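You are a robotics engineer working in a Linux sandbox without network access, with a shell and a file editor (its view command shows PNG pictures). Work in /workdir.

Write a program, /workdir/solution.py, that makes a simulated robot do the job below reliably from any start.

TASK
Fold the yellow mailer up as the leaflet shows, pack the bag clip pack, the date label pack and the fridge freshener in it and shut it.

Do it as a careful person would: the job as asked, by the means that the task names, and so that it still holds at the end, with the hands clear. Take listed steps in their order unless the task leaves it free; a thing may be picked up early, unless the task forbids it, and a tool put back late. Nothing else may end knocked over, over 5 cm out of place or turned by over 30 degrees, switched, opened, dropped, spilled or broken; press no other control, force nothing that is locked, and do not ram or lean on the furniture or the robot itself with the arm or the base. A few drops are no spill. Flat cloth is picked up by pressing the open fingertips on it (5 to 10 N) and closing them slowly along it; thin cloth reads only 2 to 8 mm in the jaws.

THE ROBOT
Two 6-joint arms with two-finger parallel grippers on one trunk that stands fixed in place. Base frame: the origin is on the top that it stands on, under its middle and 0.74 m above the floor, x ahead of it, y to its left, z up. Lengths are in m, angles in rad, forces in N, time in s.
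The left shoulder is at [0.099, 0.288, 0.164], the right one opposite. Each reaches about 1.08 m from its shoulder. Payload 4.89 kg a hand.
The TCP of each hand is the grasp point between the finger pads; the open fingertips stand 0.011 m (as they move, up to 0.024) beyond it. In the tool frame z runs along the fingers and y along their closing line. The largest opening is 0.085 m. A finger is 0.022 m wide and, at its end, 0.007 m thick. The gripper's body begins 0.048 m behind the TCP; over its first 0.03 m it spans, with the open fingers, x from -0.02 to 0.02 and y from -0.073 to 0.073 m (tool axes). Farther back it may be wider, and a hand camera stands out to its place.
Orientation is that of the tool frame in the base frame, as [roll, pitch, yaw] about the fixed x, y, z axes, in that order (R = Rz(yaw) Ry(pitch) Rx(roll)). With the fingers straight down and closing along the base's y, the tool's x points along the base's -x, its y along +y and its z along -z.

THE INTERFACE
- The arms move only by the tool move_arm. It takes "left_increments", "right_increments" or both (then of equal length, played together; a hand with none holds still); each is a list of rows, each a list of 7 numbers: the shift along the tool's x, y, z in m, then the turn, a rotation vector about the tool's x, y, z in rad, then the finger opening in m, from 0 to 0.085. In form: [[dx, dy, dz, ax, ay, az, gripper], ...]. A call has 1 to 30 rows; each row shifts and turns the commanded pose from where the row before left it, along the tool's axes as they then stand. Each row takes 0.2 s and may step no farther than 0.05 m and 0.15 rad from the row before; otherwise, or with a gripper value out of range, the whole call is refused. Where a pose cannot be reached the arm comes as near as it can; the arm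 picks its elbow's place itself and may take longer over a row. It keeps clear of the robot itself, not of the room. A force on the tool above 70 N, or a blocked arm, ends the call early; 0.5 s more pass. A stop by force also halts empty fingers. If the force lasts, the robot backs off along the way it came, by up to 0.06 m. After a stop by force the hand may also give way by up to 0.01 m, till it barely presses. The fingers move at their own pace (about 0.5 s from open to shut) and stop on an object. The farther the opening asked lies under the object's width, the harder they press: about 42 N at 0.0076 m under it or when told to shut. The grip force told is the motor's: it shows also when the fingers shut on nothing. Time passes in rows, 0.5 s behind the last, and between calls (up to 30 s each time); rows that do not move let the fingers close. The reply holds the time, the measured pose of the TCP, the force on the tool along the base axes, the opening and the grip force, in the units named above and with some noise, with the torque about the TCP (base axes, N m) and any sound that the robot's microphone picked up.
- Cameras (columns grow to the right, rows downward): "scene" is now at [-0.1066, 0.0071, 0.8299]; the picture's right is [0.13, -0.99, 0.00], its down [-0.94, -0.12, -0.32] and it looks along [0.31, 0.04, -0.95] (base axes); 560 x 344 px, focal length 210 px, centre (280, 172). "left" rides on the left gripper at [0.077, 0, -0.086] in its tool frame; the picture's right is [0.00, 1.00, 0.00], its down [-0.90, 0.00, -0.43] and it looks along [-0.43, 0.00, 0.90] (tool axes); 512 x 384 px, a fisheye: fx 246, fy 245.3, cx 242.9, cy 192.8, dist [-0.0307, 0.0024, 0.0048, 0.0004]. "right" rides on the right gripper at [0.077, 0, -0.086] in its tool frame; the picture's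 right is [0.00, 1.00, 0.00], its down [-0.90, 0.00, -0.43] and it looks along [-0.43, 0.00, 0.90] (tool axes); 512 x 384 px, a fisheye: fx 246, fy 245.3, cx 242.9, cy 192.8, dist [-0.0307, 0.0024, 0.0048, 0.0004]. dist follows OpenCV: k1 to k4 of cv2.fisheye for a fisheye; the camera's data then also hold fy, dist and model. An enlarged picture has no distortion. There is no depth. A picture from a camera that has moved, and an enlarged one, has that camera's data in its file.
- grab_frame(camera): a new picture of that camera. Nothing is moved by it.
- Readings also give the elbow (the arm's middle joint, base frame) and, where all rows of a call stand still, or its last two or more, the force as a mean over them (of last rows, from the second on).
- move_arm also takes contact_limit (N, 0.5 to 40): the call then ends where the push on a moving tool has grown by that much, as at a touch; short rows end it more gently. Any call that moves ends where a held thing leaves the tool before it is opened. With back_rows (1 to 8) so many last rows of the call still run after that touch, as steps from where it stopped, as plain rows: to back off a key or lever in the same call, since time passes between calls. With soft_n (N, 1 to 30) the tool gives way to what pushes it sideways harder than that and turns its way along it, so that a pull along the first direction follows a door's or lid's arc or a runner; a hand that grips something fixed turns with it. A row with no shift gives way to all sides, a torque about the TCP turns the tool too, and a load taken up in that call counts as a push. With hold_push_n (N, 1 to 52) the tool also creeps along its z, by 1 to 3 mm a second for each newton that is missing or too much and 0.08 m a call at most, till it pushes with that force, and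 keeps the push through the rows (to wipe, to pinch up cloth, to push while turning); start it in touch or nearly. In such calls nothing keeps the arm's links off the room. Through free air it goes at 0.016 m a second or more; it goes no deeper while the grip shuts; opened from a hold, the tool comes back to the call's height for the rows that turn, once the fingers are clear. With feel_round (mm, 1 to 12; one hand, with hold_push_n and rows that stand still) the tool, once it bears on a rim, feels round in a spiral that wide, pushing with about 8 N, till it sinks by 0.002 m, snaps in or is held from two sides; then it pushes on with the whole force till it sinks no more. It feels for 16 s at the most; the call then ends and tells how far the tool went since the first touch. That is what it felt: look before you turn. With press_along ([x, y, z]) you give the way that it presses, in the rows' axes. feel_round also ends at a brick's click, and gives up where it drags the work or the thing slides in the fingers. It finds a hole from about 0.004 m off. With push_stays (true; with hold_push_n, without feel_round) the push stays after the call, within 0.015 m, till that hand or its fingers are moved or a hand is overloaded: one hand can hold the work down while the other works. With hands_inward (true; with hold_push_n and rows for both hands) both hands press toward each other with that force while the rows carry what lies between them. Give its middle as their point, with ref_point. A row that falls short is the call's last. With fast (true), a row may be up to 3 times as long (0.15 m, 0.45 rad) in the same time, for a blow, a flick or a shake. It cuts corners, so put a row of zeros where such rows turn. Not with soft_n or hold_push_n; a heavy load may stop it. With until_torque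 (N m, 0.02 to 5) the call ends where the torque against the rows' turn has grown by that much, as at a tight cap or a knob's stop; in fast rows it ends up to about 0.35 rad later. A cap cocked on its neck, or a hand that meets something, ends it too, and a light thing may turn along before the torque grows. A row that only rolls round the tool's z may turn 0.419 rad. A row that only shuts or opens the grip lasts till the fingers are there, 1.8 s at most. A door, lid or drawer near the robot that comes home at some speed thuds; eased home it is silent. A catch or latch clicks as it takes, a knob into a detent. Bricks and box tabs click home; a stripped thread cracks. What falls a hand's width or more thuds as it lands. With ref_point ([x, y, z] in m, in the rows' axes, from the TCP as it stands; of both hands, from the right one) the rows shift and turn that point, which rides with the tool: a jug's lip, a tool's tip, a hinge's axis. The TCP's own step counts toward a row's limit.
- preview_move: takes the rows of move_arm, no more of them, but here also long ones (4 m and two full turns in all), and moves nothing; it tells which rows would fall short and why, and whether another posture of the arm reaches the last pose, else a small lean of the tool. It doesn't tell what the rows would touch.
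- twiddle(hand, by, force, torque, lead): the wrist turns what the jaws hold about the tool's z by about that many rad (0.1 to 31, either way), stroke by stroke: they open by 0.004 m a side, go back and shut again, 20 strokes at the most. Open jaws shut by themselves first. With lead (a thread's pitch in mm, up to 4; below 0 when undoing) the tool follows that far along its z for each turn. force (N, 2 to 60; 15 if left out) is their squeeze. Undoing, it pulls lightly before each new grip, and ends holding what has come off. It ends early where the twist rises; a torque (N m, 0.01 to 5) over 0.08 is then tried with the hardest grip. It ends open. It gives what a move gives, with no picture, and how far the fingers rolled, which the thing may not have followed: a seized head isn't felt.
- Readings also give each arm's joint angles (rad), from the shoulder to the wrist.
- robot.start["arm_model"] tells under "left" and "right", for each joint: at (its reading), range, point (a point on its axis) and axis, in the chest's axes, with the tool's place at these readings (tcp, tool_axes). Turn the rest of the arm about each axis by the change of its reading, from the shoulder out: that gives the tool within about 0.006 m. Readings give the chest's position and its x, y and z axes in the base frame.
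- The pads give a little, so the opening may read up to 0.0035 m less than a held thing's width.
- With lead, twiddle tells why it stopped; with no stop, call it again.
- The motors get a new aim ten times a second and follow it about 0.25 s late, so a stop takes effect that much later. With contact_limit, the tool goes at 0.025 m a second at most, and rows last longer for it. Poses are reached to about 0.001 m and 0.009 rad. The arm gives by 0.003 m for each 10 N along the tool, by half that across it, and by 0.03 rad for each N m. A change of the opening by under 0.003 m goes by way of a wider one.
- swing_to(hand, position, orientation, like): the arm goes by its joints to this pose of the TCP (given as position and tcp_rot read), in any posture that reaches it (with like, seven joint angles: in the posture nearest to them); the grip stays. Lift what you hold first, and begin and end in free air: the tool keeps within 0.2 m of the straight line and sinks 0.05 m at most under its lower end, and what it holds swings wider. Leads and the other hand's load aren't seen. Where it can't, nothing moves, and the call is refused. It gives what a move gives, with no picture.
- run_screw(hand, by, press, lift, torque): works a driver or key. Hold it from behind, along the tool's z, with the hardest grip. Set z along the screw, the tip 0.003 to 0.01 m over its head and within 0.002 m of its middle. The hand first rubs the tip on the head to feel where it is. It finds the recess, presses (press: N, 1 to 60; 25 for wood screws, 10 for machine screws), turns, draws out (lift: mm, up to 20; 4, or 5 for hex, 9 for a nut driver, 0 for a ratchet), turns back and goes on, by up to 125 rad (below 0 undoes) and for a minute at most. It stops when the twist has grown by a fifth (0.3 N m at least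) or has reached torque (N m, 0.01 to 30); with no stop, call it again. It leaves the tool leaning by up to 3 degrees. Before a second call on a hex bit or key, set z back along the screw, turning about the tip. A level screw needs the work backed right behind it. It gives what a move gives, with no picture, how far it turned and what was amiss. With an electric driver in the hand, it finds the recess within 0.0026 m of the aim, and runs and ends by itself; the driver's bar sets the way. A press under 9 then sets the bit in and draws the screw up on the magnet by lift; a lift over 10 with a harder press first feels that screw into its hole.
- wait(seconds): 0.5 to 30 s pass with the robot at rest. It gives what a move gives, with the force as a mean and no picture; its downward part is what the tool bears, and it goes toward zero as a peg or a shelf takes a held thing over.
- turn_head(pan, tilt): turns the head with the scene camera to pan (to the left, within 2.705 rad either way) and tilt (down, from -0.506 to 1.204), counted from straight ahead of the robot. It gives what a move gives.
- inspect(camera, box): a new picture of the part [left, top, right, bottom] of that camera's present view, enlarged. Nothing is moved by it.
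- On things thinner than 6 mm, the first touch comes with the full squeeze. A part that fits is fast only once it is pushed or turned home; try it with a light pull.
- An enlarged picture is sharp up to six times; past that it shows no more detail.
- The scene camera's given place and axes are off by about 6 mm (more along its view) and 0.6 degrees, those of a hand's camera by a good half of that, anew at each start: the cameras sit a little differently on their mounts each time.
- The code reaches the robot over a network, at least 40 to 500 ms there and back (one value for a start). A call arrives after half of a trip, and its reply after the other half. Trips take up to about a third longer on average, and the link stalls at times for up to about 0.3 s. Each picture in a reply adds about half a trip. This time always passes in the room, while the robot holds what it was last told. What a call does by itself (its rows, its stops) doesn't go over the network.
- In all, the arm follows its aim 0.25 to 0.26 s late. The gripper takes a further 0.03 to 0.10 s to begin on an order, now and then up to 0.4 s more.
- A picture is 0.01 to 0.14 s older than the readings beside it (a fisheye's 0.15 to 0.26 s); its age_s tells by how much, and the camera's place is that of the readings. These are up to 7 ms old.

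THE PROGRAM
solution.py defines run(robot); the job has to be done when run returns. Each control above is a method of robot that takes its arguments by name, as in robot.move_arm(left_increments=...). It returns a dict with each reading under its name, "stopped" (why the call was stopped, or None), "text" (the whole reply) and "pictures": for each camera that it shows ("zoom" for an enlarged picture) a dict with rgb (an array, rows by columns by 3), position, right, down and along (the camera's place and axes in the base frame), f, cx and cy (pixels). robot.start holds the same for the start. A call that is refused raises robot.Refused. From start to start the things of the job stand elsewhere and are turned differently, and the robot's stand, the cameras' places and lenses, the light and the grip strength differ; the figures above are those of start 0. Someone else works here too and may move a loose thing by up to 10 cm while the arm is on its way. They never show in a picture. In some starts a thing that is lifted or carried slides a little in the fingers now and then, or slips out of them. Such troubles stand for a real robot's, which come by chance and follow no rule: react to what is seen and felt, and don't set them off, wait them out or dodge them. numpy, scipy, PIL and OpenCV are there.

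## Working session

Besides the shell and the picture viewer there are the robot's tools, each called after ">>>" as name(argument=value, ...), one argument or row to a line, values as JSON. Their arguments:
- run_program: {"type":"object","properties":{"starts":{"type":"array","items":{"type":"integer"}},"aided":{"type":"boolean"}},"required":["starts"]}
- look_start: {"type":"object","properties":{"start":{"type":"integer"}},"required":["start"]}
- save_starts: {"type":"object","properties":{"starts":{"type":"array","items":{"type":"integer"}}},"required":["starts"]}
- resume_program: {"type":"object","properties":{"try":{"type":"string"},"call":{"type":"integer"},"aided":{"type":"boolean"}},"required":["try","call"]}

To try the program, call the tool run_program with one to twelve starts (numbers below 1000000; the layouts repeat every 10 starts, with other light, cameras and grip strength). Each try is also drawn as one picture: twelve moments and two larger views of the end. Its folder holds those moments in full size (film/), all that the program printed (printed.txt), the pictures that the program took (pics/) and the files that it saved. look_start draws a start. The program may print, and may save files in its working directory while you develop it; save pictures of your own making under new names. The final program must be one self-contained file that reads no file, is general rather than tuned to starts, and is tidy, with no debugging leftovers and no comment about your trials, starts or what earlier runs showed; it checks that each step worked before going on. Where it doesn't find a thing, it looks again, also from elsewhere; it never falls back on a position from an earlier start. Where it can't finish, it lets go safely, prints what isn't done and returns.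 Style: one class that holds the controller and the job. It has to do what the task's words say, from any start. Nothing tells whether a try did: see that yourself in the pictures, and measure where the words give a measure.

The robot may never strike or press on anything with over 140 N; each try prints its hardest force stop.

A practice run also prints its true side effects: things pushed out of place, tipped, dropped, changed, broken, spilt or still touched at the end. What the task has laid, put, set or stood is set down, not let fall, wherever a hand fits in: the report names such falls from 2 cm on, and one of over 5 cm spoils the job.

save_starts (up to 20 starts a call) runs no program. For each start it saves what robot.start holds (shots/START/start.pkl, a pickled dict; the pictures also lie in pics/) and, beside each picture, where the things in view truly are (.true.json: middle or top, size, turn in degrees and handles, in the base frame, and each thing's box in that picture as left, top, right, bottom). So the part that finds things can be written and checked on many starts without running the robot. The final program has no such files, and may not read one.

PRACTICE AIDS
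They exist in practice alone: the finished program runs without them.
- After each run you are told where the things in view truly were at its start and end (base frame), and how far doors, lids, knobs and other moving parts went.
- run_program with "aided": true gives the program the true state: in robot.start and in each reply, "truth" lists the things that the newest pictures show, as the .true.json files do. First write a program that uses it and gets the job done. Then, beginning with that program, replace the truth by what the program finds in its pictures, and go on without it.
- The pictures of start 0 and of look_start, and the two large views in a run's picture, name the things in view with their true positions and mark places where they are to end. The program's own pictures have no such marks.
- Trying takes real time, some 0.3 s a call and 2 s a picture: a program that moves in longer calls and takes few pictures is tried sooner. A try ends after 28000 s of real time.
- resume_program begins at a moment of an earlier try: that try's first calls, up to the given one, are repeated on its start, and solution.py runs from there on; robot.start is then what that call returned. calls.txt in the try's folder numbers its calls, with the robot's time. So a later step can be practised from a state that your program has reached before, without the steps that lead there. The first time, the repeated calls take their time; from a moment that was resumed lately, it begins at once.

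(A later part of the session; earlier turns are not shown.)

```bash
cd /workdir && cat src/00_head.py src/05_paths.py
```

```text
"""Fold a roll-end mailer, pack three small packs in it and shut it, with two arms.

Hand poses are those of the shut fingertips. The mailer's own axes start in the middle of its
floor: x runs to its right side wall, y to its lid, z up. Angles of creases are in degrees.
"""
import re

import cv2
import numpy as np
from scipy.spatial import cKDTree
from scipy.spatial.transform import Rotation

HANDS = ("left", "right")
OTHER = {"left": "right", "right": "left"}
X, Y, UP = np.eye(3)

# Gripper: the shut tips lie TIP beyond the TCP; PAD is half their size along the tool's x and y.
TIP = 0.0243
PAD = (0.011, 0.0075)
STIFFNESS = 3600.0
SCOOP_OPENING = 0.05

# Right arm (the left one is its mirror image): shoulder, link lengths and joint ranges.
SHOULDER = np.array([0.06, -0.42, 0.164])
BASES = np.array([SHOULDER, SHOULDER * (1, -1, 1)])
UPPER, FORE, WRIST_1, WRIST_2, FLANGE = 0.425, 0.392, 0.134, 0.100, 0.242
JOINT_LOW = np.array([-2.967, -1.658, 0.25, -1.152, 0.30, -3.054])
JOINT_HIGH = np.array([2.967, 1.955, 2.862, 4.765, 2.84, 3.054])
LINK_RADII = np.array([0.065, 0.06, 0.05, 0.055, 0.038, 0.04, 0.04, 0.04, 0.04, 0.018, 0.012, 0.012, 0.022])
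SELF_MARGIN = np.array([[0.04 if 5 <= j <= 7 and i <= 2 else 0.03 if j >= 8 and i <= 4 else -1.0
                         for j in range(13)] for i in range(13)])
OTHER_MARGIN = np.array([[0.03 if min(i, j) <= 2 else 0.02 if min(i, j) <= 4 else 0.008 for j in range(13)] for i in range(13)])
MAST = (np.array([[0, 0, 0.05], [-0.09, 0, 0.11], [0.0, 0, 0.12]]),
        np.array([[0, 0, 0.06], [0.045, 0, 0.11], [-0.13, 0, 0.8]]), np.array([0.05, 0.028, 0.024]))

# The blank: thickness, and the distances of its creases and edges from the middle of the floor.
CARD = 0.003
HALF_X, HALF_Y, WALL = 0.103, 0.0565, 0.073
WALL_TOP, INNER, SIDE_END = 0.1762, 0.183, 0.2535
EAR, EAR_END, WING, WING_END = 0.100, 0.151, 0.092, 0.155
LID, FLAP, FLAP_END = 0.1296, 0.2389, 0.305

# Card springs back by nearly half, so front and back wall are pushed through these angles to stay upright.
OVERFOLD = (128, 133, 138, 142, 146, 150, 153, 156, 158, 158)

# The packs: length, width and height.
PACKS = {"date label pack": (0.085, 0.050, 0.016), "fridge freshener": (0.075, 0.045, 0.017),
         "bag clip pack": (0.100, 0.045, 0.018)}

# Places (x, y, turn) of the mailer at which both arms can do the steps, with its lid away from the robot.
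FOR_WALLS, FOR_RIGHT, FOR_LEFT = np.array([(0.195, 0.152, -90), (0.275, 0.145, -90), (0.275, -0.145, -90)])


def blank_panels():
    """Name: (parent, point of its crease, way from the crease into the panel, outline lying flat)."""
    def strip(x0, x1, y0, y1):
        return [(x0, y0), (x1, y0), (x1, y1), (x0, y1)]

    corner = [(0.065 + 0.022 * np.cos(a), FLAP_END - 0.022 + 0.022 * np.sin(a)) for a in np.radians([0, 30, 60, 90])]
    panels = {
        "floor": (None, None, None, strip(-HALF_X, HALF_X, -HALF_Y, HALF_Y)),
        "front": ("floor", (0, -HALF_Y), (0, -1), strip(-EAR, EAR, -LID, -HALF_Y)),
        "back": ("floor", (0, HALF_Y), (0, 1), strip(-EAR, EAR, HALF_Y, LID)),
        "lid": ("back", (0, LID), (0, 1), strip(-WING, WING, LID, FLAP)),
        "flap": ("lid", (0, FLAP), (0, 1),
                 [(0.087, FLAP)] + corner + [(-x, y) for x, y in corner[::-1]] + [(-0.087, FLAP)]),
    }
    ear = [(EAR, 0.0595), (EAR_END, 0.0595), (EAR_END, 0.111), (0.127, 0.125), (EAR, 0.127)]
    wing = [(WING, 0.131), (0.112, 0.138), (0.135, 0.155), (WING_END, 0.179), (WING_END, 0.209), (WING, 0.231)]
    inner = [(INNER, -0.0535), (SIDE_END, -0.051), (SIDE_END, 0.051), (INNER, 0.0535)]
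    for side in (1, -1):
        for name, parent, crease, outline in (
                ("outer", "floor", HALF_X, strip(HALF_X, WALL_TOP, -0.058, 0.058)),
                ("top", ("outer", side), WALL_TOP, strip(WALL_TOP, INNER, -0.0535, 0.0535)),
                ("inner", ("top", side), INNER, inner),
                ("front ear", "front", EAR, [(x, -y) for x, y in ear]),
                ("back ear", "back", EAR, ear),
                ("wing", "lid", WING, wing)):
            panels[name, side] = (parent, (side * crease, 0), (side, 0), [(side * x, y) for x, y in outline])
    return panels


PANELS = blank_panels()


class Failed(Exception):
    """A step that did not work."""


def unit(v):
    v = np.asarray(v, float)
    return v / np.linalg.norm(v)


def cross(a, b):
    return np.array([a[1] * b[2] - a[2] * b[1], a[2] * b[0] - a[0] * b[2], a[0] * b[1] - a[1] * b[0]])


def turn(axis, degrees):
    return Rotation.from_rotvec(np.radians(degrees) * np.asarray(axis, float)).as_matrix()


def heading(degrees):
    return np.array([np.cos(np.radians(degrees)), np.sin(np.radians(degrees)), 0.0])


def axes(z, x):
    """Tool axes from the way of the fingers and, roughly, the side that the camera is on."""
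    z = unit(z)
    x = unit(np.asarray(x, float) - z * np.dot(x, z))
    return np.column_stack([x, cross(z, x), z])


def leaning(toward, degrees, camera):
    """Fingers down and the camera on one side; then the hand leans over toward another."""
    return turn(unit(cross(UP, toward)), degrees) @ axes(-UP, camera)


def tip_on(point, normal, tool):
    """Where the shut tips are when their edge or corner touches a face at this point."""
    return point + sum(half * np.tanh(8 * normal @ tool[:, i]) * tool[:, i] for i, half in enumerate(PAD))


def tips_short(opening):
    """How far the tips stand back from their shut place as the jaws open."""
    return 0.0567 - np.sqrt(0.057 ** 2 - (opening / 2 - 0.006) ** 2)


def joints_for(hand, tip, tool):
    """The six joint angles for a pose, elbow up, or None."""
    mirror = np.array([1, -1 if hand == "left" else 1, 1])
    z, x = tool[:, 2] * mirror, tool[:, 0] * mirror
    wrist = tip * mirror - (FLANGE + TIP) * z - SHOULDER
    radius = np.hypot(wrist[0], wrist[1])
    if radius <= WRIST_1 + 0.01:
        return None
    pan = (np.arctan2(wrist[1], wrist[0]) - np.arcsin(WRIST_1 / radius) + np.pi) % (2 * np.pi) - np.pi
    out = np.array([np.cos(pan), np.sin(pan), 0])
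    normal = cross(UP, out)
    link = unit(cross(z, normal) + 1e-9)
    end = wrist - WRIST_2 * link
    reach, height = end @ out, end[2]
    bend = (reach ** 2 + height ** 2 - UPPER ** 2 - FORE ** 2) / (2 * UPPER * FORE)
    if abs(bend) >= 1:
        return None
    elbow = np.arccos(bend)
    lift = np.arctan2(reach, height) - np.arctan2(FORE * np.sin(elbow), UPPER + FORE * bend)
    first = JOINT_LOW[3] - 0.18
    pitch = (lift + elbow + np.pi / 2 - np.arctan2(link @ out, link[2]) - first) % (2 * np.pi) + first
    return np.array([pan, lift, elbow, pitch, np.arccos(np.clip(z @ normal, -1, 1)),
                     np.arctan2(-x @ cross(z, link), -x @ link)])


def arm_at(hand, q, opening=0.0):
    """The pose of the tips at these joint angles, and the arm as capsules (ends, ends, radii)."""
    out = np.array([np.cos(q[0]), np.sin(q[0]), 0])
    n = cross(UP, out)
    upper, fore, link = (np.sin(a) * out + np.cos(a) * UP for a in (q[1], q[1] + q[2], q[1] + q[2] - q[3] + np.pi / 2))
    elbow = SHOULDER + UPPER * upper
    joint = elbow + FORE * fore
    wrist = joint + WRIST_1 * n + WRIST_2 * link
    z = np.sin(q[4]) * cross(n, link) + np.cos(q[4]) * n
    x = -np.cos(q[5]) * link - np.sin(q[5]) * cross(z, link)
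    y, tcp, half = cross(z, x), wrist + FLANGE * z, opening / 2
    knuckle = (0.05 + 0.3 * half) * y
    ends = np.array([
        (SHOULDER - 0.164 * UP, SHOULDER + 0.02 * UP), (SHOULDER + 0.038 * n, SHOULDER + 0.158 * n),
        (SHOULDER + 0.138 * n, SHOULDER + 0.138 * n + 0.4 * upper), (elbow + 0.027 * n, elbow + 0.147 * n),
        (elbow + 0.007 * n, joint + 0.007 * n), (joint - 0.006 * n, joint + 0.134 * n),
        (wrist - 0.12 * link, wrist), (wrist - 0.02 * z, wrist + 0.07 * z), (wrist + 0.07 * z, tcp - 0.09 * z),
        (tcp - 0.07 * z - knuckle, tcp - 0.07 * z + knuckle),
        (tcp + 0.012 * z + (half + 0.002) * y, tcp - 0.035 * z + (half + 0.018) * y),
        (tcp + 0.012 * z - (half + 0.002) * y, tcp - 0.035 * z - (half + 0.018) * y),
        (tcp - 0.10 * z + 0.04 * x, tcp - 0.10 * z + 0.08 * x)])
    mirror = np.array([1, -1 if hand == "left" else 1, 1])
    ends, z, x = ends * mirror, z * mirror, x * mirror
    return tcp * mirror + TIP * z, np.column_stack([x, cross(z, x), z]), (ends[:, 0], ends[:, 1], LINK_RADII)


def joint_distance(a, b):
    return np.linalg.norm((a - b) * (0.6, 0.6, 0.5, 0.3, 0.25, 0.1))


def way_length(way):
    return sum(joint_distance(a, b) for a, b in zip(way, way[1:]))


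def capsule_gaps(one, two):
    u, v = (one[1] - one[0])[:, None], (two[1] - two[0])[None]
    w = one[0][:, None] - two[0][None]
    uu, vv, uv, uw, vw = ((a * b).sum(-1) for a, b in ((u, u), (v, v), (u, v), (u, w), (v, w)))
    s = np.clip((uv * vw - uw * vv) / np.maximum(uu * vv - uv * uv, 1e-12), 0, 1)
    t = np.clip((uv * s + vw) / vv, 0, 1)
    s = np.clip((uv * t - uw) / uu, 0, 1)
    return np.linalg.norm(w + u * s[..., None] - v * t[..., None], axis=-1) - one[2][:, None] - two[2][None]


def point_gap(capsules, points):
    start, end, radius = capsules
    way = end - start
    length = (way * way).sum(1)
    along = points @ way.T - (start * way).sum(1)
    share = np.clip(along / length, 0, 1)
    square = (points ** 2).sum(1)[:, None] - 2 * points @ start.T + (start ** 2).sum(1) - share * (2 * along - share * length)
    return (np.sqrt(np.maximum(square.min(0), 0)) - radius).min()


def panel_frames(place, creases):
    """For each panel the turn and shift that take it from the flat blank's middle plane to the base frame."""
    frames = {"floor": (turn(UP, place[2]), np.array([place[0], place[1], CARD / 2]))}
    for name, (parent, point, way, _) in list(PANELS.items())[1:]:
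        rotation, shift = frames[parent]
        point, fold = np.array([*point, 0.0]), turn((way[1], -way[0], 0), creases[name])
        frames[name] = (rotation @ fold, shift + rotation @ (point - fold @ point))
    return frames


def outline_points(outline, step):
    corners = np.array(outline, float)
    return np.concatenate([np.linspace(a, b, int(np.linalg.norm(b - a) / step) + 1, endpoint=False)
                           for a, b in zip(corners, np.roll(corners, -1, 0))])


def panel_points(outline):
    rim = outline_points(outline, 0.014)
    middle = rim.mean(0)
    flat = np.concatenate([rim, middle + 0.6 * (rim[::2] - middle), middle + 0.25 * (rim[::5] - middle)])
    return np.column_stack([flat, np.zeros(len(flat))])


PANEL_POINTS = {name: panel_points(panel[3]) for name, panel in PANELS.items()}
FLAT = dict.fromkeys(list(PANELS)[1:], 0.0)
FLAT_POINTS = np.concatenate(list(PANEL_POINTS.values()))


def placed(points, place):
    return points @ turn(UP, place[2]).T + (place[0], place[1], 0)


def nearest(one, two):
    """The least distance, seen from above, between two sets of points."""
    return cKDTree(two[:, :2]).query(one[:, :2])[0].min() if len(two) else 1.0


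def pack_points(name, place):
    length, width, height = PACKS[name]
    grid = np.meshgrid(np.linspace(-length, length, 6) / 2, np.linspace(-width, width, 3) / 2, [height])
    return placed(np.reshape(grid, (3, -1)).T, place)


def route_between(*places):
    """Places of the mailer in small steps from one to the next."""
    legs = [np.linspace(a, b, int(np.abs((b - a) / (0.012, 0.012, 4)).max()) + 1, endpoint=False)
            for a, b in zip(places, places[1:])]
    return np.concatenate(legs + [places[-1:]])


def on_panel(hinge, out, angle, radius, tool):
    """The tips touching the underside of a panel that has been raised by angle from the way out."""
    a = np.radians(angle)
    along, under = np.cos(a) * out + np.sin(a) * UP, np.sin(a) * out - np.cos(a) * UP
    return tip_on(hinge + CARD / 2 * (UP + under) + radius * along, under, tool)


def overfold_radius(angle):
    """Where to push a wall that is folded far over: sliding toward the crease, friction keeps the blank from moving."""
    return np.interp(angle, (124, 160), (0.066, 0.052))


def on_edge(hinge, out, angle, length, tool, overlap=0.0):
    """The side of the fingers against the free edge of a panel, with the tips reaching past it by overlap."""
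    a = np.radians(angle)
    along, under = np.cos(a) * out + np.sin(a) * UP, np.sin(a) * out - np.cos(a) * UP
    across = unit(out - tool[:, 2] * (out @ tool[:, 2]))
    width = sum(half * abs(across @ tool[:, i]) for i, half in enumerate(PAD))
    return hinge + CARD / 2 * (UP + under) + length * along + width * across + overlap * tool[:, 2]


def pad_at(point, out, tool, opening):
    """The open hand with the end of its outer finger's pad at a point."""
    across = np.sign(tool[:, 1] @ out) * tool[:, 1]
    return point - opening / 2 * across + tips_short(opening) * tool[:, 2], tool, opening


def pad_on_edge(hinge, out, angle, length, tool, opening=SCOOP_OPENING, overlap=0.0):
    """The open hand with the pad of its outer finger against the free edge of a panel."""
    a = np.radians(angle)
    along, under = np.cos(a) * out + np.sin(a) * UP, np.sin(a) * out - np.cos(a) * UP
    return pad_at(hinge + CARD / 2 * (UP + under) + length * along + overlap * tool[:, 2], out, tool, opening)


def roll_path(side, start):
    """The open hand stands a side wall up with its inner finger and rolls the inner wall over, up to the ears."""
    out, path = side * X, []
    tool = leaning(out, 15, -Y)
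    for angle in np.append(np.arange(start, 85, 10), 90):
        a = np.radians(angle)
        touch = HALF_X * out + 0.122 * (np.cos(a) * out + np.sin(a) * UP) + 0.013 * out
        path.append(pad_at(touch, -out, tool, 0.065))
    for angle in np.arange(15, 121, 15):
        a, lean = np.radians(angle), np.interp(angle, (100, 150), (15, 0))
        crease = HALF_X * out + (WALL + CARD / 2) * UP + (INNER - WALL_TOP) * (np.cos(a / 2) * UP - np.sin(a / 2) * out)
        face = np.cos(a) * out + np.sin(a) * UP
        touch = crease + 0.045 * (np.cos(a) * UP - np.sin(a) * out) + CARD / 2 * face
        touch += out * np.interp(angle, (15, 60, 90, 105), (0.012, 0.0075, 0.004, 0))
        apart = (HALF_X + 0.003 - touch @ out) / np.cos(np.radians(lean)) if angle > 90 else 0.065
        path.append(pad_at(touch, -out, turn(X, 18 * angle / 120) @ leaning(out, lean, -Y), apart))
    return path


def ear_path(side, end, wall_angle, top):
    """Round an ear of the front (end -1) or back (end 1) wall, pushing it low down and near its tip."""
    path, height, tilt = [], 0.021, np.radians(wall_angle)
    for angle in np.arange(-25, top + 1, 7.5):
        a = np.radians(angle)
        along, normal = np.array([side * np.cos(a), -end * np.sin(a), 0]), np.array([side * np.sin(a), end * np.cos(a), 0])
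        swing = np.interp(angle, (30, 125), (10, -35)) if end > 0 else np.clip(angle - 110, -10, 5)
        toward = heading(swing) * (side, 1, 1)
        tool = leaning(toward, 46 if end > 0 else 35, toward)
        point = np.array([side * EAR, end * (HALF_Y + height / np.tan(tilt)), 0]) + 0.037 * along + CARD / 2 * normal
        tip = tip_on(point, normal, tool)
        path.append((np.array([tip[0], tip[1], 0.015]), tool))
    return [(path[0][0] + 0.028 * end * Y, path[0][1])] + path
```

```bash
cd /workdir && cat src/10_motion.py
```

```text
class MailerJob:
    """The controller of both arms, and the job."""

    def __init__(self, robot):
        self.robot = robot
        self.reply = robot.start
        self.random = np.random.default_rng(0)
        self.aim = {hand: self.measured(hand) for hand in HANDS}
        self.opening = {hand: min(0.085, self.reply[hand + "_gripper_width"]) for hand in HANDS}
        self.place = np.zeros(3)
        self.creases = dict(FLAT)
        self.packs = {}
        self.carried = None
        self.room = np.zeros((0, 3))
        self.table = None

    # ---- Moving ----

    def measured(self, hand):
        tool = Rotation.from_euler("xyz", self.reply[hand + "_tcp_rot"]).as_matrix()
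        return np.array(self.reply[hand + "_position"]) + TIP * tool[:, 2], tool

    def force(self, hand):
        return np.array(self.reply[hand + "_wrist_force"])

    def at(self, tip, tool, opening=0.0):
        """A pose given in the mailer's axes, in the base frame."""
        rotation = turn(UP, self.place[2])
        return rotation @ tip + (self.place[0], self.place[1], 0), rotation @ tool, opening

    def rows(self, hand, poses, step):
        """The rows of move_arm that lead through these poses, each with the number of the pose that it leads to."""
        (tip, tool), rows = self.aim[hand], []
        for number, (goal, goal_tool, opening) in enumerate(poses):
            spin = Rotation.from_matrix(tool.T @ goal_tool).as_rotvec()
            count = int(max(np.linalg.norm(goal - tip) / step, np.linalg.norm(spin) / 0.145)) + 1
            shift, roll = (goal - tip) / count, Rotation.from_rotvec(spin / count).as_matrix()
            for _ in range(count):
                rows.append([*(tool.T @ shift + TIP * (UP - roll[:, 2])), *(spin / count), opening, number])
                tool = tool @ roll
            tip, tool = goal, goal_tool
        return rows

    def move(self, paths, step=0.045, goes_on=3, **options):
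        """Lead one hand or both through their poses. Returns why the move ended early, if it did."""
        rows = {hand: self.rows(hand, poses, step) for hand, poses in paths.items()}
        pressing = {hand: self.force(hand)[2] for hand in HANDS if hand not in paths and self.force(hand)[2] > 15}
        count = max(len(own) for own in rows.values())
        for own in rows.values():
            own += [[0.0] * 6 + own[-1][6:]] * (count - len(own))
        trouble, first = None, 0
        for first in range(0, count, 30):
            given = {hand + "_increments": np.array(own[first:first + 30])[:, :7].tolist() for hand, own in rows.items()}
            self.reply = self.robot.move_arm(**given, **options)
            trouble = self.reply["stopped"] or ("out of reach" if "out of reach" in self.reply["text"] else None)
            if trouble:
                break
        for hand, poses in paths.items():
            self.aim[hand], self.opening[hand] = poses[-1][:2], poses[-1][2]
            if trouble or "hold_push_n" in options or np.linalg.norm(self.force(hand)) < 1.8:
                self.take_aim(hand)
        if trouble and len(paths) == 1:
            self.take_aim(OTHER[hand])
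        if trouble and "held thing left" in trouble and goes_on and not self.carried:
            # Card that springs off the fingers stops the arms as a lost load would.
            row = min(count - 1, first + int(re.search(r"row (\d+)", trouble + " row 1")[1]) - 1)
            for hand, newtons in pressing.items():
                self.bear_down(hand, newtons)
            return self.move({hand: poses[rows[hand][row][7]:] for hand, poses in paths.items()}, step, goes_on - 1, **options)
        return trouble

    def take_aim(self, hand):
        """Work out where the arm is told to be from where it is and what it bears."""
        (tip, tool), force = self.measured(hand), self.force(hand)
        if np.linalg.norm(force) > 2.5:
            tip = tip - 0.00015 * (force + tool[:, 2] * (force @ tool[:, 2]))
        self.aim[hand] = (tip, tool)

    def go_both(self, paths, **options):
        trouble = self.move(paths, **options)
        if trouble:
            raise Failed(f"a move was stopped: {trouble}")

    def go(self, hand, *poses, **options):
        self.go_both({hand: poses}, **options)

    def shifted(self, hand, shift, opening=None):
        tip, tool = self.aim[hand]
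        return tip + shift, tool, self.opening[hand] if opening is None else opening

    # ---- Finding a free way ----

    def obstacles(self, lowest=0.006, packs=True):
        """Points on the mailer where it is higher than lowest, on the packs and on the fixed things."""
        points = np.concatenate([PANEL_POINTS[name] @ rotation.T + shift
                                 for name, (rotation, shift) in panel_frames(self.place, self.creases).items()])
        lying = [pack_points(*pack) for pack in self.packs.items() if packs]
        return np.concatenate([points[points[:, 2] > lowest], self.room, *lying, [[0, 0, 0]]])

    def arm(self, hand, pose=None):
        """The capsules of an arm, at a pose or where it is now."""
        if pose is None:
            return arm_at(hand, np.delete(self.reply[hand + "_joint angles"], 2), self.opening[hand])[2]
        return arm_at(hand, joints_for(hand, *pose[:2]), pose[2])[2]

    def clearances(self, hand, q, opening, other, points):
        """Room to spare: in the joints, to the arm itself, the mast, the other arm, the things and the table."""
        if q is None:
            return np.full(6, -1.0)
        arm = arm_at(hand, q, opening)[2]
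        moving = tuple(part[2:] for part in arm)
        reach = UPPER * np.sin(q[1]) + FORE * np.sin(q[1] + q[2]) + WRIST_2 * np.cos(q[1] + q[2] - q[3])
        return np.array([min(0.2 * (np.minimum(q - JOINT_LOW, JOINT_HIGH - q).min() - 0.05), reach - 0.09),
                         (capsule_gaps(arm, arm) - SELF_MARGIN).min(), capsule_gaps(arm, MAST).min(),
                         (capsule_gaps(arm, other) - OTHER_MARGIN).min(), point_gap(moving, points),
                         (np.minimum(moving[0][:, 2], moving[1][:, 2]) - moving[2]).min()])

    def room_for(self, hand, poses, other=None):
        """The least room that an arm has on these poses, not counting the mailer and the packs."""
        other = other or self.arm(OTHER[hand])
        points = np.concatenate([self.room, [[0, 0, 0]]])
        joints = [joints_for(hand, tip, tool) for tip, tool, _ in poses]
        if any(q is None for q in joints) or np.abs(np.diff(joints + joints[-1:], axis=0)).max() > 2.5:
            return -1.0
        return min(self.clearances(hand, q, pose[2], other, points)[:5].min() for q, pose in zip(joints, poses))

    def plan(self, hand, pose):
        """Joint angles that lead to a pose without touching anything."""
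        start, goal = joints_for(hand, *self.aim[hand]), joints_for(hand, *pose[:2])
        if start is None or goal is None:
            raise Failed(f"the {hand} hand cannot reach its place")
        scene = (max(pose[2], self.opening[hand]), self.arm(OTHER[hand]), self.obstacles())
        wanted = np.array([0.0, 0.006, 0.012, 0.03, 0.025, 0.035])
        ends = [(q, np.minimum(self.clearances(hand, q, *scene) - 0.002, wanted)) for q in (start, goal)]
        known = {}

        def free(q):
            needed = np.min([least + 0.12 * max(0, joint_distance(q, end) - 0.03) for end, least in ends] + [wanted], axis=0)
            return np.all(self.clearances(hand, q, *scene) >= needed)

        def joined(a, b):
            key, count = (*a, *b), int(joint_distance(a, b) / 0.015) + 1
            if key not in known:
                known[key] = free(b) and all(free(a + (b - a) * (i + 1) / count) for i in self.random.permutation(count - 1))
            return known[key]

        def raised(q, height, upright):
            tip, tool, _ = arm_at(hand, q)
            if upright:
                tip, tool = tip - 0.1 * tool[:, 2] * (1, 1, 0), axes(-UP, tool[:, 0] - tool[2, 0] * np.sign(tool[2, 2]) * tool[:, 2])
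            higher = joints_for(hand, np.array([tip[0], tip[1], max(height, tip[2])]), tool)
            return q if higher is None or abs(higher[5] - q[5]) > 1.5 else higher

        over = [[start, raised(start, height, first), raised(goal, height, second), goal]
                for height in (0.12, 0.2, 0.3, 0.38) for first in (False, True) for second in (False, True)]
        for x, y, z in ((0.30, 0.22, 0.33), (0.36, 0.33, 0.33)):
            aside = joints_for(hand, np.array([x, y if hand == "left" else -y, z]), axes(-UP, -X))
            aside[5] = (start[5] + goal[5]) / 2
            over += [[start, raised(start, first, False), aside, raised(goal, second, False), goal]
                     for first in (0.12, 0.25) for second in (0.12, 0.25)]
        for way in [[start, goal]] + sorted(over, key=way_length):
            if all(joined(a, b) for a, b in zip(way, way[1:])):
                return self.shortened(way, joined)
        ways = [way for way in (self.search(hand, start, goal, joined) for _ in range(3)) if way]
        if not ways:
            raise Failed(f"there is no free way for the {hand} hand")
        return min((self.shortened(way, joined) for way in ways), key=way_length)

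    def search(self, hand, start, goal, joined):
        """Grow two trees of free ways till they meet."""
        trees = [[[start]], [[goal]]]
        for attempt in range(300):
            own, other = trees[attempt % 2], trees[1 - attempt % 2]
            kind, near = self.random.random(), own[self.random.integers(len(own))][-1]
            if kind < 0.3:
                sample = joints_for(hand, self.random.uniform((0.2, -0.5, 0.15), (0.45, 0.5, 0.5)), axes(-UP, -X))
                if sample is not None:
                    sample[5] = start[5] + (goal[5] - start[5]) * self.random.random()
            elif kind < 0.7:
                tip, tool, _ = arm_at(hand, near)
                sample = joints_for(hand, tip + self.random.normal((0, 0, 0.08), 0.05), tool)
            else:
                sample = start + (goal - start) * self.random.random(6) + self.random.normal(0, 0.4, 6)
            if sample is None:
                continue
            branch = min(own, key=lambda way: joint_distance(way[-1], sample))
            if joined(branch[-1], sample):
                own.append(branch + [sample])
                for twig in sorted(other, key=lambda way: joint_distance(way[-1], sample))[:2]:
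                    if joined(sample, twig[-1]):
                        return (own[-1] + twig[::-1])[::-1 if attempt % 2 else 1]
        return None

    def shortened(self, way, joined):
        for _ in range(20 * (len(way) > 2)):
            i, j = sorted(self.random.integers(len(way) - 1, size=2))
            a, b = (way[k] + (way[k + 1] - way[k]) * self.random.random() for k in (i, j))
            if i < j and joined(a, b):
                way = way[:i + 1] + [a, b] + way[j + 1:]
        return way

    def travel(self, hand, pose):
        """Go to a pose through free air, and ease into it."""
        way = self.plan(hand, pose)
        dense = np.concatenate([np.linspace(a, b, int(np.abs(b - a).max() / 0.02) + 1, endpoint=False)
                                for a, b in zip(way, way[1:])] + [way[-1:]])
        places = [arm_at(hand, q)[:2] for q in dense]
        cost = np.cumsum([0] + [max(np.linalg.norm(b[0] - a[0]) / 0.036,
                                    Rotation.from_matrix(a[1].T @ b[1]).magnitude() / 0.115)
                                for a, b in zip(places, places[1:])])
        marks = [*np.arange(0.5, cost[-1] - 0.9, 1.0), max(0, cost[-1] - 0.6), max(0, cost[-1] - 0.15)]
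        poses = [(*places[i], pose[2]) for i in np.searchsorted(cost, marks)]
        self.go(hand, *poses, pose, pose)

    def make_way(self, hand, wait=None):
        """Send the other hand to where it waits."""
        wait = wait or self.rest_poses(OTHER[hand])[0]
        if np.linalg.norm(wait[0] - self.aim[OTHER[hand]][0]) > 0.02:
            if capsule_gaps(self.arm(OTHER[hand], wait), self.arm(hand)).min() < 0.03:
                self.travel(hand, self.rest_poses(hand)[0])
            self.travel(OTHER[hand], wait)

    def approach(self, poses):
        """Bring both hands to their poses, the one first whose place is free."""
        def gap(hand):
            return capsule_gaps(self.arm(hand, poses[hand]), self.arm(OTHER[hand])).min()

        first = max(HANDS, key=gap)
        if gap(first) < 0.03:
            self.make_way(first)
        for hand in (first, OTHER[first]):
            self.travel(hand, poses[hand])
```

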